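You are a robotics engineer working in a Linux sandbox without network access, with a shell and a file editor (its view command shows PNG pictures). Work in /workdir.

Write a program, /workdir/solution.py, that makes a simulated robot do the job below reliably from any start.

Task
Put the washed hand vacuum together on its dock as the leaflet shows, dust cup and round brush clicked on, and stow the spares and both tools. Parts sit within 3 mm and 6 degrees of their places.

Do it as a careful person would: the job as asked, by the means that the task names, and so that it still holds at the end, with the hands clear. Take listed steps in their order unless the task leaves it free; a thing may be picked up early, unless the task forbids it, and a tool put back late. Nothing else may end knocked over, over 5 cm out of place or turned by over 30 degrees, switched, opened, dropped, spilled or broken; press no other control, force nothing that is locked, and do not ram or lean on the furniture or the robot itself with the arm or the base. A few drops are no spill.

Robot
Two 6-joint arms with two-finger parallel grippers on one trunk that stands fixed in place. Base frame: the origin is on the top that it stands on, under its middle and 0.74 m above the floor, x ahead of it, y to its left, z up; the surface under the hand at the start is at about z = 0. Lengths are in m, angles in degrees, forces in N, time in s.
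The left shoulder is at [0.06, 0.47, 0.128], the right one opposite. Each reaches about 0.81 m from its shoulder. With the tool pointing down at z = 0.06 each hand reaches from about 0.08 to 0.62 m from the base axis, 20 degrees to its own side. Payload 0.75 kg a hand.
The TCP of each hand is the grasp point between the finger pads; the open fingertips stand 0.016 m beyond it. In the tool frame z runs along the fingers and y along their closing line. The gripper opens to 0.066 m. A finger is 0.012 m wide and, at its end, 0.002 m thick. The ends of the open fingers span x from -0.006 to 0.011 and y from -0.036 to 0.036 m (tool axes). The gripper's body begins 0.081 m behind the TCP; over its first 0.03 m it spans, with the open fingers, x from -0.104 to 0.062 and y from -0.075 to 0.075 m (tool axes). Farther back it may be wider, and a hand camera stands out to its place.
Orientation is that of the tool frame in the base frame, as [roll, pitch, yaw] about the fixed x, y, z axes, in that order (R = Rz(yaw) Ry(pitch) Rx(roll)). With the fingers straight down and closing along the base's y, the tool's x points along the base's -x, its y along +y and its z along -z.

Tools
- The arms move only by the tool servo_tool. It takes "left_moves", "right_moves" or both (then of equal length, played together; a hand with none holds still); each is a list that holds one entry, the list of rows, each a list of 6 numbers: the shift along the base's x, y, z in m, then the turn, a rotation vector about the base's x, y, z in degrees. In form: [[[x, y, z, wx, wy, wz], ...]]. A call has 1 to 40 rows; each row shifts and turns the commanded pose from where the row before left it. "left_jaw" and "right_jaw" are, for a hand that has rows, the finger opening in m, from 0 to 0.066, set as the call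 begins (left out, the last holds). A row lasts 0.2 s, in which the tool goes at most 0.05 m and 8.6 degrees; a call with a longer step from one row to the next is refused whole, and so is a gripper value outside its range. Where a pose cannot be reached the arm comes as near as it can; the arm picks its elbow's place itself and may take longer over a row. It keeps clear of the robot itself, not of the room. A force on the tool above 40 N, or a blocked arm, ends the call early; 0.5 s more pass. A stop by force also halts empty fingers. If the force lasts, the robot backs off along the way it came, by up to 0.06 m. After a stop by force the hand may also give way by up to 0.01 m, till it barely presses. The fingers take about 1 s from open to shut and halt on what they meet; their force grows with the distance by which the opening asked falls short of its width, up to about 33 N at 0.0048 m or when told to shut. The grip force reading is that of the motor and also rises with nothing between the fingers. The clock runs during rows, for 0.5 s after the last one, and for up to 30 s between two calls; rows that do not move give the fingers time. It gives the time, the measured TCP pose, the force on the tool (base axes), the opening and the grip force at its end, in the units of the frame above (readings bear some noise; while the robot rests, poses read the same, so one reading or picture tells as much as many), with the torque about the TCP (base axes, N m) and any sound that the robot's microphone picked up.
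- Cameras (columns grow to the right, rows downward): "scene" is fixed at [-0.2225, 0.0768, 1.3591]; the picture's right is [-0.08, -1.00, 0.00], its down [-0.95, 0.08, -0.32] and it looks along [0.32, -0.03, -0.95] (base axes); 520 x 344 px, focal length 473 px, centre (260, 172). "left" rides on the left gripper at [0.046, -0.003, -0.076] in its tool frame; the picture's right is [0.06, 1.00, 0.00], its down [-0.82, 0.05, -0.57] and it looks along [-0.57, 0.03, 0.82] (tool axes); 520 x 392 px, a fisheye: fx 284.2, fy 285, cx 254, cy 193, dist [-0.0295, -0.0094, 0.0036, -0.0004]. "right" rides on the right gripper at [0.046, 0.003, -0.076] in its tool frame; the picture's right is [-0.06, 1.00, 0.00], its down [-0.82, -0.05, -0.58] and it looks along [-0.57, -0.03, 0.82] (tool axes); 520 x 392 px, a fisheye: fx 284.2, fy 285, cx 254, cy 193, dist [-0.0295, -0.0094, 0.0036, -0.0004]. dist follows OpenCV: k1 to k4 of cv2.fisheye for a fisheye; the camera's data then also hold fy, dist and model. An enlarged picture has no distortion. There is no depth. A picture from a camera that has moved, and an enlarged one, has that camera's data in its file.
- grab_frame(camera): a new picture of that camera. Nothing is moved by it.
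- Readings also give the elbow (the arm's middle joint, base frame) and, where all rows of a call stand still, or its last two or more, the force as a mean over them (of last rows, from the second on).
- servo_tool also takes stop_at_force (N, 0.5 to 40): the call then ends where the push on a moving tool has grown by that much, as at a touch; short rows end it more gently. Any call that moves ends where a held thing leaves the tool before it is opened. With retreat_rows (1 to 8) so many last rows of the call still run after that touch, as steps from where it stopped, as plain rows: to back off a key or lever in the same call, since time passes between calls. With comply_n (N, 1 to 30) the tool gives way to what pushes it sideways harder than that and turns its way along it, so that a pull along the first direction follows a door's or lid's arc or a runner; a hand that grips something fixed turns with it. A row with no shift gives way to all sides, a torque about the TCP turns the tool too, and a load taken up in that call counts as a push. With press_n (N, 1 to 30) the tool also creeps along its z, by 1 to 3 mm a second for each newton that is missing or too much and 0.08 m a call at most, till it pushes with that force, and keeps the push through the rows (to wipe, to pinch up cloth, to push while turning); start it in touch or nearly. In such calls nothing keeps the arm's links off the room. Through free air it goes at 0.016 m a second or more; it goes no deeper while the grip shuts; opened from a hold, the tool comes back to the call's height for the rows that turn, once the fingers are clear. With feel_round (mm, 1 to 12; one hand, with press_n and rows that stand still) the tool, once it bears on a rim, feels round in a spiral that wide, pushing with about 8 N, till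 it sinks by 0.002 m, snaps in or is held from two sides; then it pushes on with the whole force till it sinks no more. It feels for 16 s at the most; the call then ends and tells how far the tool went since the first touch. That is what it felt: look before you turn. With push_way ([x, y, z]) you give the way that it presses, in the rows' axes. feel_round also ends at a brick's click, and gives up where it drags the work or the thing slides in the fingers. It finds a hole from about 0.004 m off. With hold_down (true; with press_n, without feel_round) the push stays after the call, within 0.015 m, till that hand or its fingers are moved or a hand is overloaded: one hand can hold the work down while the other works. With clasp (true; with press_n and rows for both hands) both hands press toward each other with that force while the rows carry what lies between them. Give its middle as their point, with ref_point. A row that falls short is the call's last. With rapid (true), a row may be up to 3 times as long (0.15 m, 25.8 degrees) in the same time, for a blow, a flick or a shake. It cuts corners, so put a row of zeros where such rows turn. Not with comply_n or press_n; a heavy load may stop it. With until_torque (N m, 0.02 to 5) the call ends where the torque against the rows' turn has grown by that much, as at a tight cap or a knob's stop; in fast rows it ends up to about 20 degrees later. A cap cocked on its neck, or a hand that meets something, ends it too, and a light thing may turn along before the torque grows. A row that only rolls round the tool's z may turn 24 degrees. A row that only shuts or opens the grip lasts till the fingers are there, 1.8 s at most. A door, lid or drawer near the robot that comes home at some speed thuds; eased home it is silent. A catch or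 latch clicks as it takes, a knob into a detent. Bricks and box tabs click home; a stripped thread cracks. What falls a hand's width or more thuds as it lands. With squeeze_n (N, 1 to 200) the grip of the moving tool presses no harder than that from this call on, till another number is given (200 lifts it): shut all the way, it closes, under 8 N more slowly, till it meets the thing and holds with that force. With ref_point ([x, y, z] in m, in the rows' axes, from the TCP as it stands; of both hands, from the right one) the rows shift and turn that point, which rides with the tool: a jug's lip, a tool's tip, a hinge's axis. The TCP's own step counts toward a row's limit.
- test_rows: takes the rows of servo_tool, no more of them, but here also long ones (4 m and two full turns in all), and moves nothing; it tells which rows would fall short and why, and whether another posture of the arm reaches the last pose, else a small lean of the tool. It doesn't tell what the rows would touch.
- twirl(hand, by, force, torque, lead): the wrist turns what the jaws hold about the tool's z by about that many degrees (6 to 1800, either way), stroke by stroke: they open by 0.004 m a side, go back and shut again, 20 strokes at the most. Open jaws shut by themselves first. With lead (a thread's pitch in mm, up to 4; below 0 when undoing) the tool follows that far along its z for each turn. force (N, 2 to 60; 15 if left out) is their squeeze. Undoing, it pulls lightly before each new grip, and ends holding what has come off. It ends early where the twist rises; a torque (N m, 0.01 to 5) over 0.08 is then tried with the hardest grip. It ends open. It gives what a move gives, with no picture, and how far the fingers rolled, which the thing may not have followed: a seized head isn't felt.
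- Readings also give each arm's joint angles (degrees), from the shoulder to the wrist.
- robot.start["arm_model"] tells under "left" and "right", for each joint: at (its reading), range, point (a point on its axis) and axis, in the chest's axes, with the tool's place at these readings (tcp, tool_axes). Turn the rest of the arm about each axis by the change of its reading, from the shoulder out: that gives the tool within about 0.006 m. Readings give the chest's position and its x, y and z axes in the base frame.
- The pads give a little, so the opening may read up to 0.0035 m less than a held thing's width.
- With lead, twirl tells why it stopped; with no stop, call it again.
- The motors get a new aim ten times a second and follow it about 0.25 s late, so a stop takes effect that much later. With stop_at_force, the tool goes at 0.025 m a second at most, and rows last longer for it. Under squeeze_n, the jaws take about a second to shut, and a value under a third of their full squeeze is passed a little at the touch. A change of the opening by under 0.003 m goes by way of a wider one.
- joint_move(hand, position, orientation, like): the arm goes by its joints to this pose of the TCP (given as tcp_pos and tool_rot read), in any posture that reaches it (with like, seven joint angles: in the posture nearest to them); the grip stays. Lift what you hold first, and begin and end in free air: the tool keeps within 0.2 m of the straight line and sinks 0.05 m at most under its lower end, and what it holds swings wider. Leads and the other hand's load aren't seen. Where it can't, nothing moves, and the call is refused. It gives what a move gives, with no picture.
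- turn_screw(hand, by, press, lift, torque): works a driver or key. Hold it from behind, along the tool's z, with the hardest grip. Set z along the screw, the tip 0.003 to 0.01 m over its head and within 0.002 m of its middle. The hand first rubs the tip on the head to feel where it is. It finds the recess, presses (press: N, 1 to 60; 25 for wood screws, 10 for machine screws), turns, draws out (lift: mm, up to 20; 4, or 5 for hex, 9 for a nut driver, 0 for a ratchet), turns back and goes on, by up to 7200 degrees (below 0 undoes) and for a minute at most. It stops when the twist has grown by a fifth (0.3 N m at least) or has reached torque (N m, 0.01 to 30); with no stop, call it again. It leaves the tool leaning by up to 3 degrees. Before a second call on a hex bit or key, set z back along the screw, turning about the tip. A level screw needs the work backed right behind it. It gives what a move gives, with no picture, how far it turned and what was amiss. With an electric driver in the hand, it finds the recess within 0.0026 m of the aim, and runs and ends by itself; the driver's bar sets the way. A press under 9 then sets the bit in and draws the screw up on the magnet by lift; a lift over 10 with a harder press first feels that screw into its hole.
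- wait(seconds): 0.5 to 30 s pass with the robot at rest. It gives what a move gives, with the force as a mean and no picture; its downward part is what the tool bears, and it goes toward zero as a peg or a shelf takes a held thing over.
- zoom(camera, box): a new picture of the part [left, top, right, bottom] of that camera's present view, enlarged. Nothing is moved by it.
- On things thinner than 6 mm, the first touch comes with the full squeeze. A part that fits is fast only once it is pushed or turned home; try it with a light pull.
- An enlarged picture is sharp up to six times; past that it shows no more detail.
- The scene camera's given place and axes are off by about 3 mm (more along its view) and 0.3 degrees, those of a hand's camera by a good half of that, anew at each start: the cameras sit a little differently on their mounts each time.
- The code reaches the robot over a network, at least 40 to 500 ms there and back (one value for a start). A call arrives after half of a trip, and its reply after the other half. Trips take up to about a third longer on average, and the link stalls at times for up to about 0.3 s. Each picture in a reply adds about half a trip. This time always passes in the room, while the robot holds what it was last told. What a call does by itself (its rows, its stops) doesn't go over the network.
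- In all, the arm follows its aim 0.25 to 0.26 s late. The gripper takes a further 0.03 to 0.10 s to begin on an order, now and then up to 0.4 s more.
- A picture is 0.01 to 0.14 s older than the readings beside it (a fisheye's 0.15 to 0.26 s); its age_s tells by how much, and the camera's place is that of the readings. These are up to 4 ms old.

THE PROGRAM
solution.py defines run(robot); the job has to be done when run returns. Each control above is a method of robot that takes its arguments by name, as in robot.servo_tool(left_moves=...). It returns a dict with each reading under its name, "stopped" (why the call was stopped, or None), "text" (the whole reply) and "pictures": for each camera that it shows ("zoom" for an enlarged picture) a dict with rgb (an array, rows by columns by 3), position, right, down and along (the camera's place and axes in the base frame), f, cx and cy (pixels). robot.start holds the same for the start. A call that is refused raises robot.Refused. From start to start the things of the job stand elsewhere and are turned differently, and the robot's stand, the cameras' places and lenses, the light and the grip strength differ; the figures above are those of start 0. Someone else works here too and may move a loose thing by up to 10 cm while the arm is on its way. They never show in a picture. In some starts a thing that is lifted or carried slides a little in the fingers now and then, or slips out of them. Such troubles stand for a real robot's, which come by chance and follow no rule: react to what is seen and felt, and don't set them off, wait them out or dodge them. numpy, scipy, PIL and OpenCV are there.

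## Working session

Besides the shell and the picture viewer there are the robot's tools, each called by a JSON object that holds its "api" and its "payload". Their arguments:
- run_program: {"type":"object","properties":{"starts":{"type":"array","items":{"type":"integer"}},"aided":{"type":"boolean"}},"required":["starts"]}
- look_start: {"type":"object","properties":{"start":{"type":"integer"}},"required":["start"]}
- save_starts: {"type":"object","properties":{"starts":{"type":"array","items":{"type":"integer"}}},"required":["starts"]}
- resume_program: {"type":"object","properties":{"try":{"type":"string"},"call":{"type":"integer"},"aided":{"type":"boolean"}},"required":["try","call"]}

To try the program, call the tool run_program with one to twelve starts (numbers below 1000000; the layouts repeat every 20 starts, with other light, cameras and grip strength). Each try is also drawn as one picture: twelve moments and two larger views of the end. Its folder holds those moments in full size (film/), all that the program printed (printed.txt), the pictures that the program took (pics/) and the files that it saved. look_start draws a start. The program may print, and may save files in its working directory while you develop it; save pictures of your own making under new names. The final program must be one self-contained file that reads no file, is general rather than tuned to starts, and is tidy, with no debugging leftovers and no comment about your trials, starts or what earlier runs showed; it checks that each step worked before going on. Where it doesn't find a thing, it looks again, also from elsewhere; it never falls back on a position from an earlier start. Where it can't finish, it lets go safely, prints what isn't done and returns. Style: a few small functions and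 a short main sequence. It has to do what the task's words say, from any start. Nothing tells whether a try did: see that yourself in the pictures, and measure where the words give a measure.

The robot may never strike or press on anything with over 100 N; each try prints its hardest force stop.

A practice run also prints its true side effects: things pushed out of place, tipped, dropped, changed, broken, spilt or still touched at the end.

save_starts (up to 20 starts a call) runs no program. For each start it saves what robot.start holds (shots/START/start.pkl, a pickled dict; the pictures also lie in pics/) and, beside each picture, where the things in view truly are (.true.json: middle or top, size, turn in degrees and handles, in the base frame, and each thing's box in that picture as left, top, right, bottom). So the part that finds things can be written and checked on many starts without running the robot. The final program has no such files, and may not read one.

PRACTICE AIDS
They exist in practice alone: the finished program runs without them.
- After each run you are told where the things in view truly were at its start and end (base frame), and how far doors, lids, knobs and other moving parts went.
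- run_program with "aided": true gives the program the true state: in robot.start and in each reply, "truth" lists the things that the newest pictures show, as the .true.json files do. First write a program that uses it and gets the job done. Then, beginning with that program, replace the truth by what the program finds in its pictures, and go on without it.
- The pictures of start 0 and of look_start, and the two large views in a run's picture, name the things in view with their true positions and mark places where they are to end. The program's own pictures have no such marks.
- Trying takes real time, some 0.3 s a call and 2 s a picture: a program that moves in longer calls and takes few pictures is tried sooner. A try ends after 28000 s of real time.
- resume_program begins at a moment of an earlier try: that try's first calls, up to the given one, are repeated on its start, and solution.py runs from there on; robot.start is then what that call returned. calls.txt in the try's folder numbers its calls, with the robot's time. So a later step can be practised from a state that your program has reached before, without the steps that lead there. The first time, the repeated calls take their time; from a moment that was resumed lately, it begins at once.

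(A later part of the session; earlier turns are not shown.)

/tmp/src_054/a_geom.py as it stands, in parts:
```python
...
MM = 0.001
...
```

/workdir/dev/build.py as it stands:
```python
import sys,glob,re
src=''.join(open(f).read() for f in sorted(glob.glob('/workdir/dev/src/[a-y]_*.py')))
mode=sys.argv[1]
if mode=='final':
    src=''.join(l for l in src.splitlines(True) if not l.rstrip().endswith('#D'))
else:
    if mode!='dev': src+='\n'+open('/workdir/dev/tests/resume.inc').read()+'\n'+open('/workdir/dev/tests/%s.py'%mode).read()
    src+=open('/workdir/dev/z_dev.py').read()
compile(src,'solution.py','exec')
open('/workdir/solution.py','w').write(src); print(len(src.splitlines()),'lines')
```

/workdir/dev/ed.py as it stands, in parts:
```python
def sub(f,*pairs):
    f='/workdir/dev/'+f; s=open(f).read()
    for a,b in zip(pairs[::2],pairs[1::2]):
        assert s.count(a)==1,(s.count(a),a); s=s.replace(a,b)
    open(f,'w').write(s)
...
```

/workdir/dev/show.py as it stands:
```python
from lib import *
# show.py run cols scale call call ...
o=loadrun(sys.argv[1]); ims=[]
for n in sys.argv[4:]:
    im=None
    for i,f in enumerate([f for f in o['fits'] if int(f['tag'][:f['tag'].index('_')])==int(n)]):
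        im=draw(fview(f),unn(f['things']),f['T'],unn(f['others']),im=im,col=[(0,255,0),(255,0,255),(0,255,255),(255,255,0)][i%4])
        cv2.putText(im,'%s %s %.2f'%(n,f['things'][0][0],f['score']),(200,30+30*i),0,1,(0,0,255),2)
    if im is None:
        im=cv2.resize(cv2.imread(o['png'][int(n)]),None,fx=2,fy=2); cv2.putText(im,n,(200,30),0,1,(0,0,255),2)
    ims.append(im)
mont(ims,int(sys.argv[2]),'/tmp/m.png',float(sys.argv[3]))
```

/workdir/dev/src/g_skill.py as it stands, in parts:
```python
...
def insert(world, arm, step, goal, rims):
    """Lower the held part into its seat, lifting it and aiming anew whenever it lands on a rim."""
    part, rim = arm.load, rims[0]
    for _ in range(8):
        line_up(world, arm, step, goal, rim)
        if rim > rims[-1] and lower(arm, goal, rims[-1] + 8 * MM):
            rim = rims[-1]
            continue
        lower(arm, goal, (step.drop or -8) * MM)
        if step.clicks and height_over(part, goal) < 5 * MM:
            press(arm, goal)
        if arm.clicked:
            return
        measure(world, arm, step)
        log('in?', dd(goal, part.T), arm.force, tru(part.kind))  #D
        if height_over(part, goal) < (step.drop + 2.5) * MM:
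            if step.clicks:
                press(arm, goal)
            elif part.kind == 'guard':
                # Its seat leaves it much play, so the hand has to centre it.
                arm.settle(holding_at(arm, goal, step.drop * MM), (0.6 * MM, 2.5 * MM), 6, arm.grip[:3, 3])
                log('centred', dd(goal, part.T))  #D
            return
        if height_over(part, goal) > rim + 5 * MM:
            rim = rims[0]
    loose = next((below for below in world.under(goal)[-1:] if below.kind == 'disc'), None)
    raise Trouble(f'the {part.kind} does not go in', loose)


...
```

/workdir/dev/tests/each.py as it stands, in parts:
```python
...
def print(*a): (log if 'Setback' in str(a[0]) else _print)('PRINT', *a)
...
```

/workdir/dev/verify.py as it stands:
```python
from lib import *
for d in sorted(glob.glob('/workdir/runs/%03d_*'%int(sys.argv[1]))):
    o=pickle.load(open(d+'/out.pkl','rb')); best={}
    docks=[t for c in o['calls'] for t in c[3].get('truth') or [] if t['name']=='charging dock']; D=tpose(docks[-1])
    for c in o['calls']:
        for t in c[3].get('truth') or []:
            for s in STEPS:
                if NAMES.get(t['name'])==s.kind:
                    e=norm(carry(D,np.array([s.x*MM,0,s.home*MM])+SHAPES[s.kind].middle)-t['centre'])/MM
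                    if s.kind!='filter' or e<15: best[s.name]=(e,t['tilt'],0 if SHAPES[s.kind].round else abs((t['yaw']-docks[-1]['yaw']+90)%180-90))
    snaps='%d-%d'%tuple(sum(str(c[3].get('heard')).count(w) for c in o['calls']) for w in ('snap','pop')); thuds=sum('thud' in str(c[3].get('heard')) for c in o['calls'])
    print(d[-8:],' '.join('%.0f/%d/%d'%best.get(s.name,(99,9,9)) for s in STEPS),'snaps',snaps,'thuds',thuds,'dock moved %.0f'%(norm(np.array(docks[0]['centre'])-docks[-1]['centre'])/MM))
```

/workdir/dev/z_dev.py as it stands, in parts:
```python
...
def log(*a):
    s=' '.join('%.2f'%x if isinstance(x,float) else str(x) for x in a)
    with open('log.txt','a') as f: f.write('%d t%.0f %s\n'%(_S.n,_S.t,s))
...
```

```bash
cd /workdir/dev; cat > _q.py <<'E'
import pickle,numpy as np
np.set_printoptions(precision=2,suppress=True,linewidth=200)
for s,a,b in((321,307,318),(327,216,224)):
    o=pickle.load(open(f'/workdir/runs/059_start{s}/out.pkl','rb'))
    for n,name,kw,r in o['calls']:
        if a<=n<=b and name=='servo_tool':
            k=[k for k in kw if 'moves' in k][0]; h=k[:-6]
            print(n,h[0],len(kw[k][0]),np.sum(kw[k][0],0)*[1e3,1e3,1e3,1,1,1],np.array(r[h+'_tcp_pos'])*1e3,np.delete(r[h+'_joint angles'],2),r[h+'_wrist_force'],r['stopped'],'reach' in r['text'])
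E
python3 _q.py; ./lg 59:321 306 317 follow zzz
```

```text
307 r 3 [-3.35 -0.58 -6.4  -0.27 -0.01  0.23] [331.1  49.9 188.7] [62.9 26.7 64.6 -1.6 59.1 -2.5] [2.9, 4.1, 2.9] None False
308 r 2 [ 1.36  2.78 -1.63  0.24 -0.18  0.11] [331.7  51.  189.3] [62.9 26.7 64.6 -1.6 58.8 -2.7] [-1.6, -3.0, 0.6] None False
311 r 4 [-3.43 -4.13 19.61  2.33 -0.18 -0.47] [330.5  51.1 189.4] [62.9 26.3 65.3 -1.3 58.  -2.1] [5.8, 11.2, 2.4] None False
312 r 4 [ 2.92  2.48 -5.71 -0.68 -0.12  0.25] [330.5  51.4 189.8] [63.  26.3 65.3 -1.3 58.  -2.4] [1.0, 1.6, -1.6] None False
313 r 4 [  1.85   1.05 -12.71  -1.09   0.69  -0.33] [330.6  51.6 190.9] [63.  26.3 65.1 -1.4 58.2 -2.4] [-4.2, -8.2, -2.3] None False
314 r 4 [ 1.78 -0.14  0.37  0.22 -0.07 -0.23] [333.3  50.7 190.4] [62.7 26.6 64.7 -1.3 58.5 -2.4] [-5.5, -9.7, -3.4] None False
315 r 4 [-5.71 -2.4  13.97  1.11 -0.59  0.36] [331.2  52.1 190.1] [62.9 26.5 64.9 -1.3 58.2 -2.1] [5.4, 9.2, 2.3] None False
316 r 4 [ 7.14  0.45 -0.1  -0.3  -1.44 -1.06] [335.5  50.8 191. ] [63.1 26.5 64.8 -3.4 58.  -0.9] [-2.1, -3.3, -2.8] None False
317 r 1 [0. 0. 0. 0. 0. 0.] [336.4  51.  191.8] [63.1 26.5 64.8 -3.6 57.8 -0.9] [0.2, 0.8, 0.5] None False
318 r 4 [ 0.59 -2.56 19.34  0.94 -0.47 -0.2 ] [336.9  49.9 199.4] [63.1 26.5 63.3 -3.9 59.5 -0.5] [0.2, -0.2, -4.3] None False
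216 l 3 [  0.63  -1.56 -14.08   0.91   0.59  -0.06] [348.5  23.8 199.1] [56.7 22.2 66.8  1.2 72.6 -7. ] [4.6, -6.0, 3.7] None False
217 l 2 [  0.44  -0.69 -10.22   0.56   0.36  -0.02] [348.2  23.6 197.5] [56.7 22.2 67.2  1.2 72.3 -7. ] [1.3, -2.9, 3.3] None False
218 l 2 [ 0.11 -0.17 -2.99  0.16  0.1  -0.01] [348.5  23.4 194.8] [56.7 22.2 67.6  1.2 71.7 -7. ] [1.8, -2.1, 3.0] None False
221 l 4 [ 1.58 -2.6   6.36 -0.84 -0.68  0.19] [349.1  22.8 194.6] [56.7 22.3 67.6  1.1 71.6 -7. ] [-3.6, 6.2, -2.1] None False
222 l 4 [ 0.39 -0.4  -0.83 -0.4  -0.05 -0.18] [350.2  20.8 195.2] [56.7 22.3 67.6  1.2 70.9 -7. ] [-0.2, -0.7, 1.8] None False
223 l 1 [0. 0. 0. 0. 0. 0.] [350.2  20.7 195. ] [56.7 22.3 67.6  1.2 70.9 -7. ] [-1.4, 3.5, -0.4] None False
224 l 4 [-1.96  5.21 31.93 -1.81 -1.18  0.19] [348.4  23.6 205.4] [56.7 21.6 66.7  1.2 72.6 -7. ] [-0.3, -0.2, -4.6] None False
311 follow 1 [-0.79 -0.63 -1.7 -0.0 0.2 -0.2] [-0.4 0.0 0.7 1.1 0.5 0.0] [-1. 1.]
312 follow 1 [-0.77 -0.33 -1.2 0.0 0.0 0.0] [-0.4 0.0 0.5 1.1 0.7 0.0] [-0.0 -1.]
313 follow 1 [-0.66 -0.13 -0.1 -0.0 -0. 0.1] [-0.5 0.0 0.5 1.1 0.7 0.1] [1. -1.]
314 follow 1 [2.05 -1.03 -0.6 -0.1 0.1 -0.1] [-0.4 0.0 0.5 1.1 0.6 0.1] [1. -1.]
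315 follow 1 [-0.04 0.37 -0.9 -0.0 0.1 -0.2] [-0.4 0.0 0.5 1.1 0.6 0.0] [-0.5 1.]
```

```bash
cd /workdir/dev; grep -n "follow'" src/d_arm.py; grep -n "empty_trim\|unload()" src/*.py; cat > rel.py <<'E'
import glob,re,sys,numpy as np
np.set_printoptions(precision=1,suppress=True,linewidth=200)
S={};Tr={}
vec=lambda s:[np.array(x.split(),float) for x in re.findall(r'\[([^\]]*)\]',s)]
for d in sorted(sum([glob.glob('/workdir/runs/%03d_*'%int(r)) for r in sys.argv[1:]],[])):
    kind=None;trim=None
    for l in open(d+'/log.txt'):
        w=l.split()
        if len(w)<4: continue
        if w[2] in('=====','fetch'): kind=w[3]
        elif w[2]=='follow': trim=vec(l)[1]
        elif w[2]=='closed': t0=trim
        elif w[2]=='opened': S.setdefault(kind,[]).append(vec(l)[0]); Tr.setdefault(kind,[]).append(trim-t0)
for k in S:
    A=np.array(S[k]); T=np.array(Tr[k]); r=np.hypot(A[:,0],A[:,1])
    print('%-10s'%k,len(A),'side mean %.1f max %.1f'%(r.mean(),r.max()),'z %.1f/%.1f'%(A[:,2].mean(),abs(A[:,2]).max()),'dtrim mean',T.mean(0),'sd',T.std(0))
E
python3 rel.py 45 53 56 57 59
```

```text
264:            log('follow', len(aims), step_between(self.forward(path[-1:])[0][0], self.reading) / [MM, MM, MM, DEG, DEG, DEG], self.trim / DEG, side[1:3])  #D
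src/d_arm.py:78:        self.load = self.grip = self.first_grip = self.held_width = self.empty_trim = None
src/d_arm.py:217:            part = self.unload()
src/d_arm.py:224:        self.load, self.held_width, self.empty_trim = part, self.opening, self.trim
src/d_arm.py:227:        part, self.load, self.trim = self.load, None, self.empty_trim
src/g_skill.py:198:    arm.unload()
motor      48 side mean 0.5 max 1.8 z -0.6/2.2 dtrim mean [ 0.  -0.4 -0.2 -0.   0.2  0.1] sd [0.1 0.2 0.2 0.2 0.2 0.2]
disc       51 side mean 0.8 max 4.2 z 0.2/2.8 dtrim mean [-0.  -0.1  0.1 -0.   0.1  0. ] sd [0.1 0.2 0.4 0.3 0.4 0.3]
filter     84 side mean 0.6 max 2.7 z -0.6/3.7 dtrim mean [ 0.1 -0.1 -0.  -0.   0.2  0.1] sd [0.2 0.2 0.3 0.3 0.3 0.4]
guard      47 side mean 0.8 max 5.4 z -0.2/2.6 dtrim mean [-0.  -0.1  0.1  0.   0.2  0.1] sd [0.1 0.2 0.3 0.4 0.3 0.4]
cup        46 side mean 0.7 max 3.1 z -1.1/3.4 dtrim mean [ 0.  -0.3  0.1 -0.1  0.2  0.2] sd [0.2 0.2 0.3 0.3 0.4 0.3]
brush      45 side mean 1.1 max 4.2 z -1.6/5.4 dtrim mean [ 0.  -0.1  0.2 -0.2  0.2  0.2] sd [0.1 0.2 0.4 0.4 0.5 0.4]
battery    63 side mean 1.1 max 2.8 z -0.4/2.4 dtrim mean [-0.1 -0.1  0.1 -0.3 -0.3  0.2] sd [0.1 0.2 0.3 0.5 0.4 0.6]
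crevice    41 side mean 0.9 max 2.7 z -0.7/3.4 dtrim mean [ 0.  -0.1  0.1 -0.  -0.2  0. ] sd [0.1 0.2 0.4 0.3 0.5 0.4]
upholstery 37 side mean 0.7 max 3.4 z -0.3/2.0 dtrim mean [ 0.  -0.1  0.1 -0.  -0.1 -0. ] sd [0.2 0.2 0.4 0.3 0.5 0.4]
```

```bash
cd /workdir/dev; python3 - <<'E'
from ed import *
sub('src/d_arm.py',"self.held_width = self.empty_trim = None","self.held_width = None",
"self.load, self.held_width, self.empty_trim = part, self.opening, self.trim","self.load, self.held_width = part, self.opening",
"part, self.load, self.trim = self.load, None, self.empty_trim","part, self.load = self.load, None")
sub('src/g_skill.py',"(0.6 * MM, 2.5 * MM), 6,","(0.8 * MM, 2.5 * MM), 8,")
E
python3 build.py dev
```

```text
1980 lines
```

{"api": "run_program", "payload": {"starts": [321,327,322,328,279,252,274,336], "aided": true}}

```text
start 321: the program ran to its end; ended at 1031 s after 778 calls; force stops 0; side effects: none; picture: runs/060_start321/film.png
truly, at the start (base frame, m): charging dock middle [0.33, 0.05, 0.026], turned -86.0 degrees; motor unit middle [0.186, 0.061, 0.067], turned -115.0 degrees; scent disc middle [0.178, -0.065, 0.006], turned -32.0 degrees; pleated filter middle [0.139, 0.244, 0.028], turned 131.0 degrees; mesh guard middle [0.305, -0.256, 0.026], turned 91.0 degrees; spare battery middle [0.34, -0.167, 0.031], turned 76.0 degrees; pleated filter middle [0.308, 0.364, 0.028], turned -179.0 degrees; crevice tool middle [0.108, 0.022, 0.058], turned 103.0 degrees; upholstery tool middle [0.426, -0.334, 0.03], turned -113.0 degrees; dust cup middle [0.488, 0.221, 0.053], turned 102.0 degrees; round dusting brush middle [0.147, -0.207, 0.028], turned 42.0 degrees; leaflet middle [0.546, -0.066, 0.133], turned -83.0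 degrees
truly, at the end (base frame, m): charging dock middle [0.33, 0.05, 0.026], turned -86.0 degrees; motor unit middle [0.33, 0.05, 0.075], turned -96.0 degrees; pleated filter middle [0.322, 0.171, 0.036], turned -143.0 degrees; mesh guard middle [0.33, 0.049, 0.167], turned 64.0 degrees; spare battery middle [0.326, 0.116, 0.039], turned 95.0 degrees; crevice tool middle [0.335, -0.013, 0.09], turned 94.0 degrees; upholstery tool middle [0.339, -0.065, 0.062], turned -86.0 degrees; dust cup middle [0.33, 0.05, 0.186], turned 92.0 degrees; round dusting brush middle [0.33, 0.05, 0.247], turned 75.0 degrees
Setback: the filter is not where it was.
Setback: the filter is not where it seemed to be.
Setback: the filter is not where it seemed to be.
The hand vacuum is together on its dock, and the spares and tools are stowed.
calls 778 sim 1029 real 1363 cpu 268

start 327: the program ran to its end; ended at 886 s after 612 calls; force stops 0; side effects: none; picture: runs/060_start327/film.png
truly, at the start (base frame, m): charging dock middle [0.345, 0.02, 0.026], turned -91.0 degrees; motor unit middle [0.477, 0.181, 0.067], turned -154.0 degrees; scent disc middle [0.384, 0.269, 0.006], turned -24.0 degrees; pleated filter middle [0.264, 0.256, 0.028], turned -69.0 degrees; mesh guard middle [0.164, 0.089, 0.026], turned 160.0 degrees; spare battery middle [0.222, -0.334, 0.031], turned -35.0 degrees; pleated filter middle [0.173, -0.037, 0.028], turned 155.0 degrees; crevice tool middle [0.249, -0.027, 0.058], turned 89.0 degrees; upholstery tool middle [0.384, -0.18, 0.03], turned -13.0 degrees; dust cup middle [0.535, 0.331, 0.053], turned 59.0 degrees; round dusting brush middle [0.399, -0.27, 0.028], turned -89.0 degrees; leaflet middle [0.633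, -0.01, 0.133], turned -90.0 degrees
truly, at the end (base frame, m): charging dock middle [0.345, 0.02, 0.026], turned -91.0 degrees; motor unit middle [0.346, 0.019, 0.075], turned 177.0 degrees; pleated filter middle [0.348, 0.141, 0.036], turned -40.0 degrees; mesh guard middle [0.346, 0.019, 0.167], turned -159.0 degrees; spare battery middle [0.348, 0.085, 0.039], turned -91.0 degrees; crevice tool middle [0.344, -0.044, 0.09], turned 89.0 degrees; upholstery tool middle [0.343, -0.096, 0.062], turned 89.0 degrees; dust cup middle [0.346, 0.019, 0.186], turned 24.0 degrees; round dusting brush middle [0.346, 0.019, 0.247], turned -164.0 degrees
Setback: the battery is not home yet.
The hand vacuum is together on its dock, and the spares and tools are stowed.
calls 612 sim 883 real 991 cpu 90

start 322: the program ran to its end; ended at 896 s after 581 calls; force stops 0; side effects: none; picture: runs/060_start322/film.png
truly, at the start (base frame, m): charging dock middle [0.352, 0.112, 0.026], turned -87.0 degrees; motor unit middle [0.218, 0.276, 0.067], turned 2.0 degrees; scent disc middle [0.378, -0.139, 0.006], turned 21.0 degrees; pleated filter middle [0.375, 0.309, 0.028], turned -118.0 degrees; mesh guard middle [0.225, 0.182, 0.026], turned 108.0 degrees; spare battery middle [0.241, 0.102, 0.031], turned 34.0 degrees; pleated filter middle [0.472, 0.191, 0.028], turned 76.0 degrees; crevice tool middle [0.129, -0.019, 0.058], turned -68.0 degrees; upholstery tool middle [0.253, -0.004, 0.03], turned 0.0 degrees; dust cup middle [0.503, 0.443, 0.053], turned 11.0 degrees; round dusting brush middle [0.454, -0.211, 0.028], turned -12.0 degrees; leaflet middle [0.618, 0.103, 0.133], turned -89.0 degrees
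truly, at the end (base frame, m): charging dock middle [0.353, 0.112, 0.026], turned -87.0 degrees; motor unit middle [0.353, 0.111, 0.075], turned -9.0 degrees; pleated filter middle [0.347, 0.233, 0.036], turned -130.0 degrees; mesh guard middle [0.353, 0.11, 0.167], turned 125.0 degrees; spare battery middle [0.349, 0.177, 0.039], turned -86.0 degrees; crevice tool middle [0.356, 0.048, 0.09], turned -87.0 degrees; upholstery tool middle [0.359, -0.003, 0.062], turned 93.0 degrees; dust cup middle [0.353, 0.111, 0.186], turned -23.0 degrees; round dusting brush middle [0.353, 0.111, 0.247], turned 94.0 degrees
The hand vacuum is together on its dock, and the spares and tools are stowed.
calls 581 sim 892 real 997 cpu 80

start 328: the program ran to its end; ended at 861 s after 689 calls; force stops 0; side effects: none; picture: runs/060_start328/film.png
truly, at the start (base frame, m): charging dock middle [0.425, -0.053, 0.026], turned -90.0 degrees; motor unit middle [0.169, 0.091, 0.067], turned -46.0 degrees; scent disc middle [0.401, 0.264, 0.006], turned -60.0 degrees; pleated filter middle [0.557, 0.302, 0.028], turned -68.0 degrees; mesh guard middle [0.088, -0.127, 0.026], turned 123.0 degrees; spare battery middle [0.14, -0.278, 0.031], turned 20.0 degrees; pleated filter middle [0.29, 0.178, 0.028], turned -108.0 degrees; crevice tool middle [0.398, -0.362, 0.058], turned -92.0 degrees; upholstery tool middle [0.335, -0.385, 0.03], turned 73.0 degrees; dust cup middle [0.213, 0.2, 0.053], turned 114.0 degrees; round dusting brush middle [0.286, -0.119, 0.028], turned 48.0 degrees; leaflet middle [0.621, -0.036, 0.133], turned -87.0 degrees
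truly, at the end (base frame, m): charging dock middle [0.425, -0.053, 0.026], turned -90.0 degrees; motor unit middle [0.425, -0.053, 0.075], turned -19.0 degrees; mesh guard middle [0.425, -0.053, 0.167], turned 22.0 degrees; spare battery middle [0.426, 0.012, 0.039], turned 90.0 degrees; pleated filter middle [0.426, 0.068, 0.036], turned -66.0 degrees; crevice tool middle [0.425, -0.116, 0.09], turned -90.0 degrees; upholstery tool middle [0.425, -0.169, 0.062], turned 90.0 degrees; dust cup middle [0.425, -0.053, 0.186], turned 79.0 degrees; round dusting brush middle [0.425, -0.053, 0.247], turned -13.0 degrees
Setback: the motor slipped out of the fingers.
The hand vacuum is together on its dock, and the spares and tools are stowed.
calls 689 sim 859 real 1042 cpu 114

start 279: the program ran to its end; ended at 821 s after 606 calls; force stops 0; side effects: none; picture: runs/060_start279/film.png
truly, at the start (base frame, m): charging dock middle [0.37, -0.015, 0.026], turned -91.0 degrees; motor unit middle [0.18, 0.154, 0.067], turned -60.0 degrees; scent disc middle [0.263, -0.051, 0.006], turned -82.0 degrees; pleated filter middle [0.507, 0.292, 0.028], turned -164.0 degrees; mesh guard middle [0.177, 0.267, 0.026], turned 92.0 degrees; spare battery middle [0.47, -0.232, 0.031], turned -95.0 degrees; pleated filter middle [0.302, 0.224, 0.028], turned 36.0 degrees; crevice tool middle [0.199, -0.242, 0.058], turned 154.0 degrees; upholstery tool middle [0.489, -0.362, 0.03], turned 3.0 degrees; dust cup middle [0.474, 0.219, 0.053], turned 89.0 degrees; round dusting brush middle [0.15, 0.033, 0.028], turned 70.0 degrees; leaflet middle [0.624, -0.012, 0.133], turned -92.0 degrees
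truly, at the end (base frame, m): charging dock middle [0.37, -0.015, 0.026], turned -91.0 degrees; motor unit middle [0.37, -0.016, 0.075], turned -47.0 degrees; mesh guard middle [0.369, -0.016, 0.167], turned -16.0 degrees; spare battery middle [0.372, 0.05, 0.039], turned -91.0 degrees; pleated filter middle [0.373, 0.106, 0.036], turned 2.0 degrees; crevice tool middle [0.368, -0.079, 0.09], turned -92.0 degrees; upholstery tool middle [0.367, -0.131, 0.062], turned 88.0 degrees; dust cup middle [0.37, -0.016, 0.186], turned 29.0 degrees; round dusting brush middle [0.37, -0.016, 0.247], turned 82.0 degrees
The hand vacuum is together on its dock, and the spares and tools are stowed.
calls 606 sim 819 real 984 cpu 93

start 252: the program ran to its end; ended at 781 s after 583 calls; force stops 0; side effects: none; picture: runs/060_start252/film.png
truly, at the start (base frame, m): charging dock middle [0.384, 0.09, 0.026], turned -90.0 degrees; motor unit middle [0.485, 0.049, 0.067], turned -101.0 degrees; scent disc middle [0.113, -0.051, 0.006], turned 173.0 degrees; pleated filter middle [0.138, 0.266, 0.028], turned 51.0 degrees; mesh guard middle [0.195, 0.008, 0.026], turned 178.0 degrees; spare battery middle [0.175, 0.135, 0.031], turned 89.0 degrees; pleated filter middle [0.121, 0.054, 0.028], turned 141.0 degrees; crevice tool middle [0.424, -0.152, 0.058], turned -65.0 degrees; upholstery tool middle [0.35, -0.145, 0.03], turned -134.0 degrees; dust cup middle [0.376, 0.327, 0.053], turned 139.0 degrees; round dusting brush middle [0.139, -0.147, 0.028], turned -113.0 degrees; leaflet middle [0.632, 0.1, 0.133], turned -89.0 degrees
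truly, at the end (base frame, m): charging dock middle [0.384, 0.09, 0.026], turned -90.0 degrees; motor unit middle [0.385, 0.089, 0.075], turned -101.0 degrees; pleated filter middle [0.385, 0.211, 0.036], turned 67.0 degrees; mesh guard middle [0.384, 0.089, 0.167], turned -158.0 degrees; spare battery middle [0.385, 0.155, 0.039], turned 90.0 degrees; crevice tool middle [0.384, 0.027, 0.09], turned -90.0 degrees; upholstery tool middle [0.384, -0.025, 0.062], turned -90.0 degrees; dust cup middle [0.385, 0.089, 0.186], turned 110.0 degrees; round dusting brush middle [0.385, 0.089, 0.247], turned -83.0 degrees
The hand vacuum is together on its dock, and the spares and tools are stowed.
calls 583 sim 779 real 931 cpu 93

start 274: the program ran to its end; ended at 813 s after 582 calls; force stops 0; side effects: none; picture: runs/060_start274/film.png
truly, at the start (base frame, m): charging dock middle [0.314, -0.01, 0.026], turned -89.0 degrees; motor unit middle [0.327, 0.21, 0.067], turned 145.0 degrees; scent disc middle [0.443, 0.295, 0.006], turned 169.0 degrees; pleated filter middle [0.184, 0.426, 0.028], turned -39.0 degrees; mesh guard middle [0.14, 0.048, 0.026], turned -107.0 degrees; spare battery middle [0.42, -0.042, 0.031], turned -46.0 degrees; pleated filter middle [0.114, 0.114, 0.028], turned -19.0 degrees; crevice tool middle [0.53, -0.233, 0.058], turned 13.0 degrees; upholstery tool middle [0.233, -0.255, 0.03], turned 0.0 degrees; dust cup middle [0.287, 0.332, 0.053], turned 130.0 degrees; round dusting brush middle [0.415, -0.19, 0.028], turned 93.0 degrees; leaflet middle [0.572, 0.029, 0.133], turned -92.0 degrees
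truly, at the end (base frame, m): charging dock middle [0.314, -0.01, 0.026], turned -89.0 degrees; motor unit middle [0.314, -0.011, 0.075], turned 136.0 degrees; pleated filter middle [0.312, 0.111, 0.036], turned 52.0 degrees; mesh guard middle [0.313, -0.011, 0.167], turned -136.0 degrees; spare battery middle [0.312, 0.056, 0.039], turned -89.0 degrees; crevice tool middle [0.315, -0.073, 0.09], turned 92.0 degrees; upholstery tool middle [0.316, -0.125, 0.062], turned 91.0 degrees; dust cup middle [0.314, -0.011, 0.186], turned 92.0 degrees; round dusting brush middle [0.314, -0.011, 0.247], turned 76.0 degrees
The hand vacuum is together on its dock, and the spares and tools are stowed.
calls 582 sim 810 real 957 cpu 90

start 336: the program ran to its end; ended at 861 s after 639 calls; force stops 0; side effects: none; picture: runs/060_start336/film.png
truly, at the start (base frame, m): charging dock middle [0.382, 0.113, 0.026], turned -102.0 degrees; motor unit middle [0.379, 0.445, 0.067], turned 125.0 degrees; scent disc middle [0.261, -0.193, 0.006], turned 11.0 degrees; pleated filter middle [0.141, 0.26, 0.028], turned 171.0 degrees; mesh guard middle [0.055, 0.251, 0.026], turned 153.0 degrees; spare battery middle [0.211, -0.234, 0.031], turned 92.0 degrees; pleated filter middle [0.225, 0.099, 0.028], turned -148.0 degrees; crevice tool middle [0.233, -0.117, 0.058], turned 134.0 degrees; upholstery tool middle [0.348, -0.229, 0.03], turned 90.0 degrees; dust cup middle [0.308, 0.326, 0.053], turned 92.0 degrees; round dusting brush middle [0.194, 0.034, 0.028], turned 115.0 degrees; leaflet middle [0.583, 0.04, 0.133], turned -90.0 degrees
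truly, at the end (base frame, m): charging dock middle [0.382, 0.113, 0.026], turned -102.0 degrees; motor unit middle [0.383, 0.113, 0.075], turned 87.0 degrees; pleated filter middle [0.409, 0.232, 0.036], turned -170.0 degrees; mesh guard middle [0.384, 0.112, 0.167], turned -171.0 degrees; spare battery middle [0.397, 0.176, 0.039], turned 78.0 degrees; crevice tool middle [0.369, 0.051, 0.09], turned 78.0 degrees; upholstery tool middle [0.358, 0.0, 0.062], turned 78.0 degrees; dust cup middle [0.383, 0.113, 0.186], turned 78.0 degrees; round dusting brush middle [0.383, 0.113, 0.247], turned 145.0 degrees
The hand vacuum is together on its dock, and the spares and tools are stowed.
calls 639 sim 858 real 996 cpu 98
```

```bash
cd /workdir/dev; python3 build.py final; cp ../solution.py final_061.py; export OPENBLAS_NUM_THREADS=1; python3 rel.py 60 | cut -c1-50; python3 verify.py 60; python3 knocks.py 60 | tr '\n' '|'; echo; ./lg 60:321 0 9999 "=====|TROUBLE|fetch|SOUND" | tr '\n' ';'; echo; ./lg 60:327 0 9999 "in\?|END|opened|TROUBLE" | grep -B4 -A1 TROUBLE
```

```text
1895 lines
motor      8 side mean 0.4 max 0.9 z -0.0/0.3 dtri
disc       9 side mean 0.6 max 1.1 z -0.4/1.6 dtri
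filter     16 side mean 0.7 max 1.8 z -0.3/2.0 dtr
guard      8 side mean 0.6 max 1.1 z -0.2/1.1 dtri
cup        8 side mean 0.8 max 1.7 z -1.4/3.0 dtri
brush      8 side mean 0.8 max 1.6 z -1.5/2.7 dtri
battery    15 side mean 0.5 max 1.1 z -0.2/1.1 dtr
crevice    8 side mean 0.5 max 1.1 z -0.1/0.4 dtri
upholstery 8 side mean 0.3 max 0.5 z -0.1/0.7 dtri
start252 1/0/0 1/0/0 2/0/0 1/0/0 2/0/0 2/0/0 1/0/0 1/0/0 1/0/0 1/0/0 snaps 2-0 thuds 0 dock moved 0
start274 1/0/0 1/0/0 0/0/0 1/0/0 1/0/0 1/0/0 1/0/0 1/0/0 1/0/1 1/0/0 snaps 2-0 thuds 0 dock moved 0
start279 1/0/0 3/0/0 1/0/0 1/0/0 1/0/0 1/0/0 1/0/0 1/0/0 1/0/1 1/0/1 snaps 2-0 thuds 0 dock moved 0
start321 0/0/0 1/0/0 1/0/0 1/0/0 1/0/0 1/0/0 1/0/1 1/0/0 1/0/0 1/0/0 snaps 2-0 thuds 0 dock moved 0
start322 1/0/0 1/0/0 1/0/0 2/0/0 1/0/0 1/0/0 1/0/1 1/0/0 1/0/0 1/0/0 snaps 2-0 thuds 0 dock moved 1
start327 2/0/0 2/0/0 1/0/0 1/0/0 2/0/0 2/0/0 2/0/0 1/0/0 0/0/0 0/0/0 snaps 2-0 thuds 0 dock moved 0
start328 0/0/0 1/0/0 2/0/0 0/0/0 1/0/0 1/0/0 1/0/0 1/0/0 1/0/0 0/0/0 snaps 2-0 thuds 0 dock moved 0
start336 1/0/0 1/0/0 1/0/0 2/0/0 1/0/0 1/0/0 2/0/0 2/0/0 1/0/0 0/0/0 snaps 2-0 thuds 0 dock moved 0
252 |274 |279 |321 |322 |327 |328 |336 |
20 ===== motor 0.00 left 0.05 10.00;76 ===== disc 0.42 left 0.03 10.00;124 ===== filter 0.28 left 0.03 10.00;177 ===== guard 1.72 right 0.04 30.00;239 ===== cup 1.16 left 0.02 30.00;290 SOUND heard snap;304 ===== brush 1.37 left 0.04 40.00;338 SOUND heard snap;350 ===== battery 40.77 right 0.04 60.00;384 ===== battery 2.53 left 0.03 40.00;440 ===== filter 0.60 left 0.03 10.00;445 TROUBLE the filter is not where it was;466 TROUBLE the filter is not where it seemed to be;601 TROUBLE the filter is not where it seemed to be;616 ===== filter 0.99 left 0.03 20.00;676 ===== crevice 3.11 right 0.01 40.00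;730 ===== upholstery 0.57 right 0.06 20.00;
433 in? [0.72 -1.36 0.2 -0.6 -0.4 0.0] [0.2 4.2 9.3] battery xyz [348, 85, 39] yaw -91.0 tilt 0 foot 8
435 opened [-0.22 0.47 -0.4 0.1 -0.0 0.0]
438 END [4.18 -0.9 -1.09 -4.3 -0.3 179.5] False battery xyz [348, 85, 39] yaw -91.0 tilt 0 foot 8
439 END [0.91 -2.86 -1.2 0.1 -0.2 -179.8] False battery xyz [348, 85, 39] yaw -91.0 tilt 0 foot 8
439 TROUBLE the battery is not home yet
451 END [1.41 -1.81 -1.3 -0.6 0.7 -179.9] True battery xyz [348, 85, 39] yaw -91.0 tilt 0 foot 8
```

```bash
cd /workdir/dev; sed -n 172,319p src/f_survey.py; ./lg 60:321 445 616 . "follow| way |sight" | cut -c1-130 | head -50
```

```text
    shape, merits, counts, shown = thing.shape, [], [], 0
    for clues in pictures:
        fit = locate(clues.view, [(shape, np.eye(4))], T, doubt, world.placed([thing]), [2], (7, 4, 2, 1.2, 0.8))
        T, doubt = fit.T, fit.spread + doubt_of(3, 1.5, 0.7, 1)
        match = clues.match(shape, T)[0][0]
        # The guard's open end also has all the lines of its shut end, so it needs a head start.
        open_end = (thing.kind == 'guard') * max(0, unit((T - clues.view.frame)[:3, 3]) @ T[:3, 2])
        merits.append(fit.score + 0.4 * (max(match, 0) if thing.step else match) + 0.17 * open_end)
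        counts.append(fit.count + 1)
        shown = max(shown, clues.share_in_sight(shape, T))
    log('  appraise', thing.kind, np.array(merits), counts, match, shown, carry(T, shape.middle) / MM, lean_of(T) / DEG, np.arctan2(T[1, 2], T[0, 2]) / DEG)  #D
    if any(norm(carry(T, shape.middle) - place) < 0.025 for place in thing.not_at):
        return Found(0, T)
    sunk = -world.gaps(np.c_[carry(T, shape.skin[:150, :3]), np.zeros(150)], [thing]).min() * (lean_of(T) > 45 * DEG)
    return Found(np.average(merits, weights=counts) - 15 * max(0, sunk - 6 * MM) - 2 * max(0, 0.3 - shown), T)


def identify(world, pictures, thing, rests, spots):
    """The best of the poses that the first of some enlarged pictures suggests for a thing."""
    numbers, spots = pictures[0].rank(thing.shape, rests, spots)
    found, sides = [], []
    while len(numbers) and len(found) < 32:
        rest = rests[numbers[0]]
        tries_a_side = 2 if len(found) > 20 else 4 if best_of(found).merit > 1 or len(rests) == 1 else 12
        if sides.count(rest.side) < tries_a_side:
            sides.append(rest.side)
            found.append(appraise(world, pictures, thing, moved(rest.T, spots[0]), rest.doubt))
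        other = (numbers != numbers[0]) | (norm(spots - spots[0]) > 0.02 + 0.1 * thing.shape.reach)
        numbers, spots = numbers[other], spots[other]
    return best_of(found)


def search(world, look, wide, thing, rests, spots, earlier):
    """Enlarge the places where a wide picture suggests a thing, and give the best find."""
    shape, found = thing.shape, []
    numbers, places = wide.rank(shape, rests, spots)
    while len(places) and len(found) < 4 and best_of(found).merit < CLEAR + 0.1:
        middle = places[0] + carry(rests[numbers[0]].T, shape.middle)
        radius = min(0.6 * shape.reach, 0.06) + 0.015
        view = look(around(pose(middle), shape.reach + radius, -shape.reach, shape.reach))
        found.append(identify(world, [Clues(world, view, wide, [thing]), *earlier], thing, rests,
                              spots[norm(spots - places[0]) < radius + 0.015]))
        log(' place', thing.kind, len(rests), places[0] / MM, found[-1].merit)  #D
        elsewhere = norm(places - places[0]) > radius
        numbers, places = numbers[elsewhere], places[elsewhere]
    return best_of(found)


def find(world, look, view, thing, enough, earlier=()):
    """Look for a thing in a view, and note its place if it shows well enough. Tells whether it did.
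    With earlier pictures of it, only its surroundings are searched."""
    wide, found = Clues(world, view, but=[thing]), []
    table = wide.table[norm((wide.table - thing.middle)[:, :2]) < 0.08] if earlier else wide.table
    for rests, spots in whereabouts(world, thing, table, lambda: best_of(found).merit > CLEAR + 0.15 * len(earlier)):
        found.append(search(world, look, wide, thing, rests, spots, earlier))
    merit, T = best_of(found)
    log('FIND', thing.kind, view.tag, [round(float(f.merit), 2) for f in found], *([carry(T, thing.shape.middle) / MM, lean_of(T) / DEG, yaw_of(T) / DEG] if merit else []), tru(thing.kind))  #D
    if merit > enough:
        world.put(thing, T)
    return merit > enough


def check_place(world, wide, thing):
    """See whether a thing is still where it was. One that is out of sight is taken to be."""
    clues = Clues(world, world.look(thing.bounds(0.02)), wide, [thing])
    merit, T = appraise(world, [clues], thing, thing.T, doubt_of(3, 0.1, 0.05, 2))
    log('check', thing.kind, thing.step is not None, merit, thing.merit, clues.share_in_sight(thing.shape, thing.T), dd(thing.T, T), tru(thing.kind))  #D
    if merit < (0.27 if thing.step else max(0.5, 0.7 * thing.merit)):
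        if clues.share_in_sight(thing.shape, thing.T) > 0.6:
            world.lose(thing)
    elif merit > CLEAR and not thing.step:
        world.put(thing, T)
        thing.merit = merit


def take_bearings(world, arm, view):
    """Set an arm's error right by all the things that stand in known places."""
    marks = [thing for thing in world.standing() if not thing.doubtful and thing.kind != 'leaflet']
    if marks:
        sight(world, arm, view, marks, FIRST_SLACK)


def look_closer(world, points, distance, side=0):
    """Bring the nearer free hand's camera over some points. Gives that arm and its view."""
    arm = min(world.arms, key=lambda arm: (arm.load is not None, norm(points[0] - arm.shoulder)))
    park(world, arm.other)
    arm.set_jaw(OPEN)
    unsure = [thing for thing in world.things if thing.doubtful]
    travel(world, arm, viewpoint(world, arm, points, unsure, distance, 55, side))
    view = arm.look()
    take_bearings(world, arm, view)
    return arm, view


def outlooks(world):
    """Cameras, their views and the merit that counts there: the scene, the next seat, the table from the hands."""
    yield world.look, world.look(), CLEAR
    step = world.next_step()
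    aims = [(np.array([[x, y, 0.03]]), 0.34, CLEAR)
            for x, y in ((0.12, 0.1), (0.3, 0.05), (0.42, 0.25), (0.42, -0.25), (0.3, -0.05), (0.12, -0.1))]
    if step and world.one('dock') and any(thing.doubtful and thing.kind == step.kind for thing in world.lost):
        aims.insert(0, (around(world.goal(step), 5 * MM, 12 * MM, 30 * MM), 0.2, FAIR))
    for points, distance, enough in aims:
        with suppress(Trouble):
            arm, view = look_closer(world, points, distance)
            if enough == CLEAR:
                yield world.look, world.look(), CLEAR
            yield arm.look, view, enough
    park_both(world)
    yield world.look, world.look(), FAIR


def find_lost(world):
    """Search for all that is lost. The leaflet is only an obstacle, and worth one full search."""
    for look, view, enough in outlooks(world):
        for thing in list(world.lost):
            find(world, look, view, thing, enough)
        if all(thing.kind == 'leaflet' and thing.doubtful for thing in world.lost):
            return
    for thing in world.lost:
        thing.doubtful, thing.not_at = thing.kind != 'dock', []


def survey(world):
    """Bring the places of all things up to date."""
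    park_both(world)
    wide = Clues(world, world.look())
    for thing in world.standing():
        if not (thing.step or thing.doubtful or thing.kind == 'leaflet'):
            check_place(world, wide, thing)
    if world.lost:
        find_lost(world)
    for part in world.seated():
        if world.one('dock') and world.under(part.T)[-1] is part:
            check_place(world, wide, part)


def inspect(world, part):
    """See from close by, and from two sides, just how a part rests."""
    earlier = []
    for side in (40, -40, 0):
        arm, view = look_closer(world, part.bounds(-5 * MM), 0.2, side)
        if earlier and find(world, arm.look, view, part, FAIR, earlier):
            part.not_at = []
            return
        earlier = [Clues(world, arm.look(part.bounds(0.03)), Clues(world, view, but=[part]), [part])]
    part.not_at.append(part.middle)
    raise Trouble(f'the {part.kind} is not where it seemed to be', part)
445 TROUBLE the filter is not where it was
449 appraise dock [1.19] [562] 0.95 0.8 [331.6 43.4 25.8] 0.1 173.69
449 check dock False 1.19 1.19 0.8 [0.0 -0. -0.0 -0. -0.0 0.] dock xyz [330, 50, 26] yaw -86.0 tilt 0 foot 0
450 appraise upholstery [1.22] [261] 0.97 1.0 [427.2 -340.6 30.0] 0.0 101.06
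450 check upholstery False 1.22 1.22 1.0 [-0. -0. 0. -0. -0. -0.0] upholstery xyz [426, -334, 30] yaw -113.0 tilt 0 foot 0
451 appraise crevice [1.03] [192] 0.84 1.0 [109.5 16.5 57.5] 0.1 89.55
451 check crevice False 1.03 1.03 1.0 [-0. -0. 0. -0. -0. -0.0] crevice xyz [108, 22, 58] yaw 103.0 tilt 0 foot 0
453 appraise filter [0.86] [190] 0.81 1.0 [58.2 224.3 28.1] 178.6 -133.94
453 appraise filter [0.99] [132] 0.82 1.0 [56.7 223.2 27.5] 0.0 44.09
453 place filter 26 [60. 224. 0.] 0.99
453 FIND filter 452_scene [0.0, 0.0, 0.99] [56.7 223.23 27.5] 0.0 -2.8 filter xyz [55, 229, 28] yaw 135.0 tilt 0 foot 0
454 appraise brush [0.86] [143] 0.64 1.0 [331.8 43.7 245.8] 0.1 172.90
454 check brush True 0.86 0 1.00 [0.8 0.2 -0.0 -0. 0. -0.0] brush xyz [330, 50, 247] yaw 75.0 tilt 0 foot 219
455 appraise battery [0.88] [103] 0.77 0.8 [327.2 109.6 38.7] 0.1 173.85
455 check battery True 0.88 0 0.89 [0.2 0.4 -0.0 0. 0. 0.2] battery xyz [326, 116, 39] yaw 94.0 tilt 0 foot 8
456 viewpoint (0, 0, 0, 0) 0.06 0.06
459 viewpoint (0, 0, 0, 0) 0.04 0.04
462 appraise filter [0.41 0.37] [177, 173] 0.3 1.0 [58.6 221.8 28.0] 176.6 -127.03
462 place filter 26 [56. 216. 0.] 0.39
462 FIND filter 461_left [0.0, 0.0, 0.39, 0.0] [58.65 221.81 28.0] 176.6 -176.7 filter xyz [55, 229, 28] yaw 135.0 tilt 0 foot 0
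463 viewpoint (-15, 0, 0, 0) 0.33 0.33
465 FIND filter 465_left [0.0, 0.0, 0.0, 0.0] filter xyz [55, 229, 28] yaw 135.0 tilt 0 foot 0
466 TROUBLE the filter is not where it seemed to be
469 appraise dock [1.19] [562] 0.95 0.8 [331.6 43.4 25.8] 0.1 173.61
469 check dock False 1.19 1.19 0.8 [0.0 -0. -0.0 -0. -0.0 -0.] dock xyz [330, 50, 26] yaw -86.0 tilt 0 foot 0
470 appraise upholstery [1.22] [261] 0.97 1.0 [427.2 -340.6 30.0] 0.0 101.77
470 check upholstery False 1.22 1.22 1.0 [0. -0.0 0. -0. -0. 0.0] upholstery xyz [426, -334, 30] yaw -113.0 tilt 0 foot 0
471 appraise crevice [1.03] [192] 0.85 1.0 [109.5 16.5 57.5] 0.1 89.45
471 check crevice False 1.03 1.03 1.0 [-0. 0. 0. 0. 0. 0.] crevice xyz [108, 22, 58] yaw 103.0 tilt 0 foot 0
473 appraise filter [0.86] [190] 0.81 1.0 [58.2 224.3 28.1] 178.6 -132.70
473 appraise filter [1.] [132] 0.82 1.00 [56.7 223.2 27.5] 0.0 43.11
473 place filter 26 [60. 224. 0.] 0
474 appraise filter [0.19] [97] -0.16 0.4 [323.7 104.9 46.7] 90.1 97.34
474 appraise filter [0.24] [103] -0.28 0.6 [321.0 104.2 46.7] 90.0 94.22
474 appraise filter [0.18] [82] 0.02 0.5 [328.8 81.9 46.8] 90.6 106.29
474 place filter 26 [320. 120. 32.] 0.11
475 appraise filter [0.02] [54] -0.50 0.1 [329.3 105.0 46.9] 90.1 95.27
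475 appraise filter [0.25] [103] -0.29 0.6 [321.0 104.3 46.8] 89.8 94.39
475 appraise filter [0.17] [65] 0.04 0.5 [329.7 80.2 46.9] 90.8 107.80
475 place filter 26 [328. 76. 32.] 0.13
476 place filter 26 [356. -4. 32.] 0
477 appraise filter [0.09] [100] -0.16 0.5 [324.8 105.8 47.4] 93.8 102.57
477 appraise filter [0.12] [122] -0.40 0.6 [320.9 105.0 46.7] 101.0 88.97
477 appraise filter [0.16] [70] -0.07 0.5 [328.1 80.5 46.5] 88.2 108.70
477 appraise filter [-0.01] [46] -0.18 0.5 [342.8 83.2 54.4] 77.5 -56.81
477 place filter 264 [328. 72. 32.] 0.03
478 appraise filter [0.1] [84] -0.29 0.60 [324.3 104.7 48.2] 92.4 103.96
478 appraise filter [0.26] [102] -0.18 0.5 [322.3 106.8 43.4] 93.0 92.68
478 appraise filter [0.16] [70] -0.05 0.5 [329.1 80.7 46.4] 90.6 109.56
478 appraise filter [0.01] [52] -0.21 0.5 [342.4 82.7 53.5] 73.2 -54.00
```

```bash
cd /workdir/dev; export OPENBLAS_NUM_THREADS=1; ./lg 60:321 445 616 "FIND|TROUBLE" | grep -E "left|right|TROUBLE" | cut -c1-100; ./lg 60:321 456 466 "sight"; ./lg 60:321 585 616 "sight|appraise filter"|cut -c1-100; python3 show.py 60:321 4 0.3 457 458 461 462 465
```

```text
445 TROUBLE the filter is not where it was
462 FIND filter 461_left [0.0, 0.0, 0.39, 0.0] [58.65 221.81 28.0] 176.6 -176.7 filter xyz [55, 229,
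465 FIND filter 465_left [0.0, 0.0, 0.0, 0.0] filter xyz [55, 229, 28] yaw 135.0 tilt 0 foot 0
466 TROUBLE the filter is not where it seemed to be
487 FIND filter 482_left [0.0, 0.0, 0.16, 0.21] [299.05 90.4 40.5] 87.3 27.7 filter xyz [55, 229, 28
500 FIND filter 489_left [0.0, 0.0, 0.0, -0.4] filter xyz [55, 229, 28] yaw 135.0 tilt 0 foot 0
514 FIND filter 502_left [0.0, 0.0, 0.03, 0.18] [347.04 161.2 67.8] 155.3 56.7 filter xyz [55, 229, 
532 FIND filter 516_left [0.0, 0.0, 0.28, 0.43] [635.48 14.5 24.2] 166.3 -163.0 filter xyz [55, 229,
545 FIND filter 535_right [0.0, 0.0, 0.0, 0.01] [493.33 -129.5 17.9] 140.1 -120.4 filter xyz [55, 22
559 FIND filter 547_right [0.0, 0.0, 0.12, 0.13] [323.62 120.8 48.4] 71.1 123.5 filter xyz [55, 229,
575 FIND filter 561_right [0.0, -0.26, 0.13, 0.21] [320.95 127.3 40.1] 102.9 -56.3 filter xyz [55, 2
595 FIND filter 595_left [0.0, 0.0, 0.0, 0.0] filter xyz [55, 229, 28] yaw 135.0 tilt 0 foot 0
600 FIND filter 598_left [0.0, 0.0, -0.02, -0.02] filter xyz [55, 229, 28] yaw 135.0 tilt 0 foot 0
601 TROUBLE the filter is not where it seemed to be
616 FIND filter 615_left [0.0, 0.0, 0.85, 0.0] [56.95 223.4 28.03] 0.0 -1.8 filter xyz [55, 229, 28]
458 sight left dock 0.73 895 [3.41 2.7 1.9 0.0 -0.3 0.3]
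461 sight left dock 0.76 134 [-1.82 1.3 0.1 -0.0 0.9 -0.1]
465 sight left dock 0.72 272 [2.32 1.2 0.1 0.3 -0.3 0.4]
589 sight left dock 0.64 583 [0.39 0.3 0.8 -0.0 0.0 0.0]
590 sight left dock 0.78 153 [0.12 0.0 -0.3 0.2 0.0 0.0]
592 sight left dock 0.83 373 [0.94 1.5 -0.0 0.3 -0.2 0.1]
595 sight left dock 0.68 681 [-0.73 -1.1 1.1 -0.1 0.7 0.0]
598 sight left dock 0.64 618 [0.96 0.5 0.3 0.0 -0.2 0.1]
599 appraise filter [0.2 0.03] [48, 72] -0.15 0.5 [307.0 98.1 46.4] 88.9 -150.55
599 appraise filter [0.24 -0.15] [53, 109] -0.5 0.6 [297.8 95.8 46.9] 90.5 33.73
599 appraise filter [0.11 -0.08] [60, 87] -0.3 0.6 [306.9 99.8 47.0] 89.6 -138.21
599 appraise filter [0.13 0.01] [66, 72] -0.1 0.5 [306.7 103.1 47.8] 89.8 -165.28
599 appraise filter [0.08 -0.1] [79, 88] -0.37 0.5 [307.3 88.9 48.5] 90.3 -118.55
599 appraise filter [0.24 -0.16] [57, 110] -0.5 0.6 [298.0 95.8 46.0] 88.3 38.68
599 appraise filter [-0.19 -0.32] [25, 1] -0.7 0.4 [327.3 102.4 46.5] 90.0 91.95
599 appraise filter [0.05 -0.18] [72, 97] -0.6 0.6 [300.0 98.1 47.2] 90.2 15.82
600 appraise filter [0.26 -0.18] [52, 104] -0.6 0.7 [295.4 101.0 51.4] 108.4 17.50
600 appraise filter [0.26 -0.15] [54, 103] -0.5 0.6 [300.5 95.5 44.1] 82.9 37.95
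600 appraise filter [-0.06 -0.1] [102, 48] -0.43 0.7 [306.4 85.0 73.1] 102.6 27.73
600 appraise filter [0.24 0.02] [47, 80] -0.1 0.5 [306.2 96.6 43.6] 87.8 -149.57
600 appraise filter [-0.11 -0.03] [113, 57] -0.4 0.8 [309.8 87.4 68.8] 100.5 52.61
600 appraise filter [0.14 0.03] [40, 73] -0.2 0.5 [303.9 93.9 43.2] 71.9 -165.01
600 appraise filter [0.21 -0.07] [45, 87] -0.3 0.5 [307.2 97.3 42.3] 93.3 -135.14
600 appraise filter [-0.14 -0.28] [88, 125] -0.8 0.8 [332.8 114.0 52.4] 90.0 -165.85
600 appraise filter [0.2 -0.04] [56, 83] -0.29 0.5 [306.5 102.4 46.4] 77.1 -150.40
600 appraise filter [-0.04 -0.21] [87, 98] -0.6 0.6 [310.1 106.7 49.2] 123.5 8.13
600 appraise filter [0.11 -0.] [58, 72] -0.33 0.6 [304.4 88.6 55.4] 70.3 176.37
600 appraise filter [0.11 -0.01] [57, 47] -0.3 0.5 [315.0 87.9 58.3] 58.0 -172.23
600 appraise filter [-0.07 -0.05] [87, 51] -0.4 0.7 [315.0 90.4 62.5] 80.0 -128.46
600 appraise filter [0.08 -0.] [55, 77] -0.23 0.5 [305.0 94.0 44.1] 69.3 -160.36
600 appraise filter [0.21 -0.15] [69, 92] -0.4 0.5 [305.2 93.1 42.4] 82.5 46.41
600 appraise filter [0.01 -0.07] [1, 1] -0.1 0.3 [324. 96. 46.8] 90.0 90.00
600 appraise filter [0.18 -0.19] [63, 112] -0.6 0.7 [297.5 99.0 50.9] 114.2 28.87
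600 appraise filter [0.03 -0.26] [77, 139] -0.7 0.9 [287.1 110.5 60.2] 132.5 -10.24
600 appraise filter [0.29 -0.18] [49, 96] -0.6 0.7 [297.1 102.9 46.4] 74.5 2.81
600 appraise filter [0.02 -0.18] [51, 106] -0.6 0.7 [294.8 96.2 50.9] 101.1 0.87
600 appraise filter [0.02 -0.19] [79, 32] -0.5 0.7 [320.6 97.5 56.9] 67.1 -111.27
600 appraise filter [0.11 -0.25] [68, 136] -0.7 0.9 [288.1 106.3 58.1] 131.0 4.23
608 appraise filter [0.86] [190] 0.81 1.0 [58.2 224.3 28.1] 178.6 -133.71
608 appraise filter [1.] [132] 0.82 1.00 [56.6 223.2 27.5] 0.0 46.32
612 sight left dock 0.75 835 [1.84 1.9 2.0 0.1 -0.3 0.1]
615 sight left dock 0 0 [0. 0. 0. -0. -0. 0.]
616 appraise filter [0.34 0.41] [177, 174] 0.3 1.0 [56.9 223.3 30.1] 178.1 166.65
616 appraise filter [0.68 1.01] [147, 147] 0.8 1.0 [56.9 223.4 28.0] 0.0 158.30Traceback (most recent call last):
  File "/workdir/dev/show.py", line 10, in <module>
    im=cv2.resize(cv2.imread(o['png'][int(n)]),None,fx=2,fy=2); cv2.putText(im,n,(200,30),0,1,(0,0,255),2)
                             ~~~~~~~~^^^^^^^^
KeyError: 457
```

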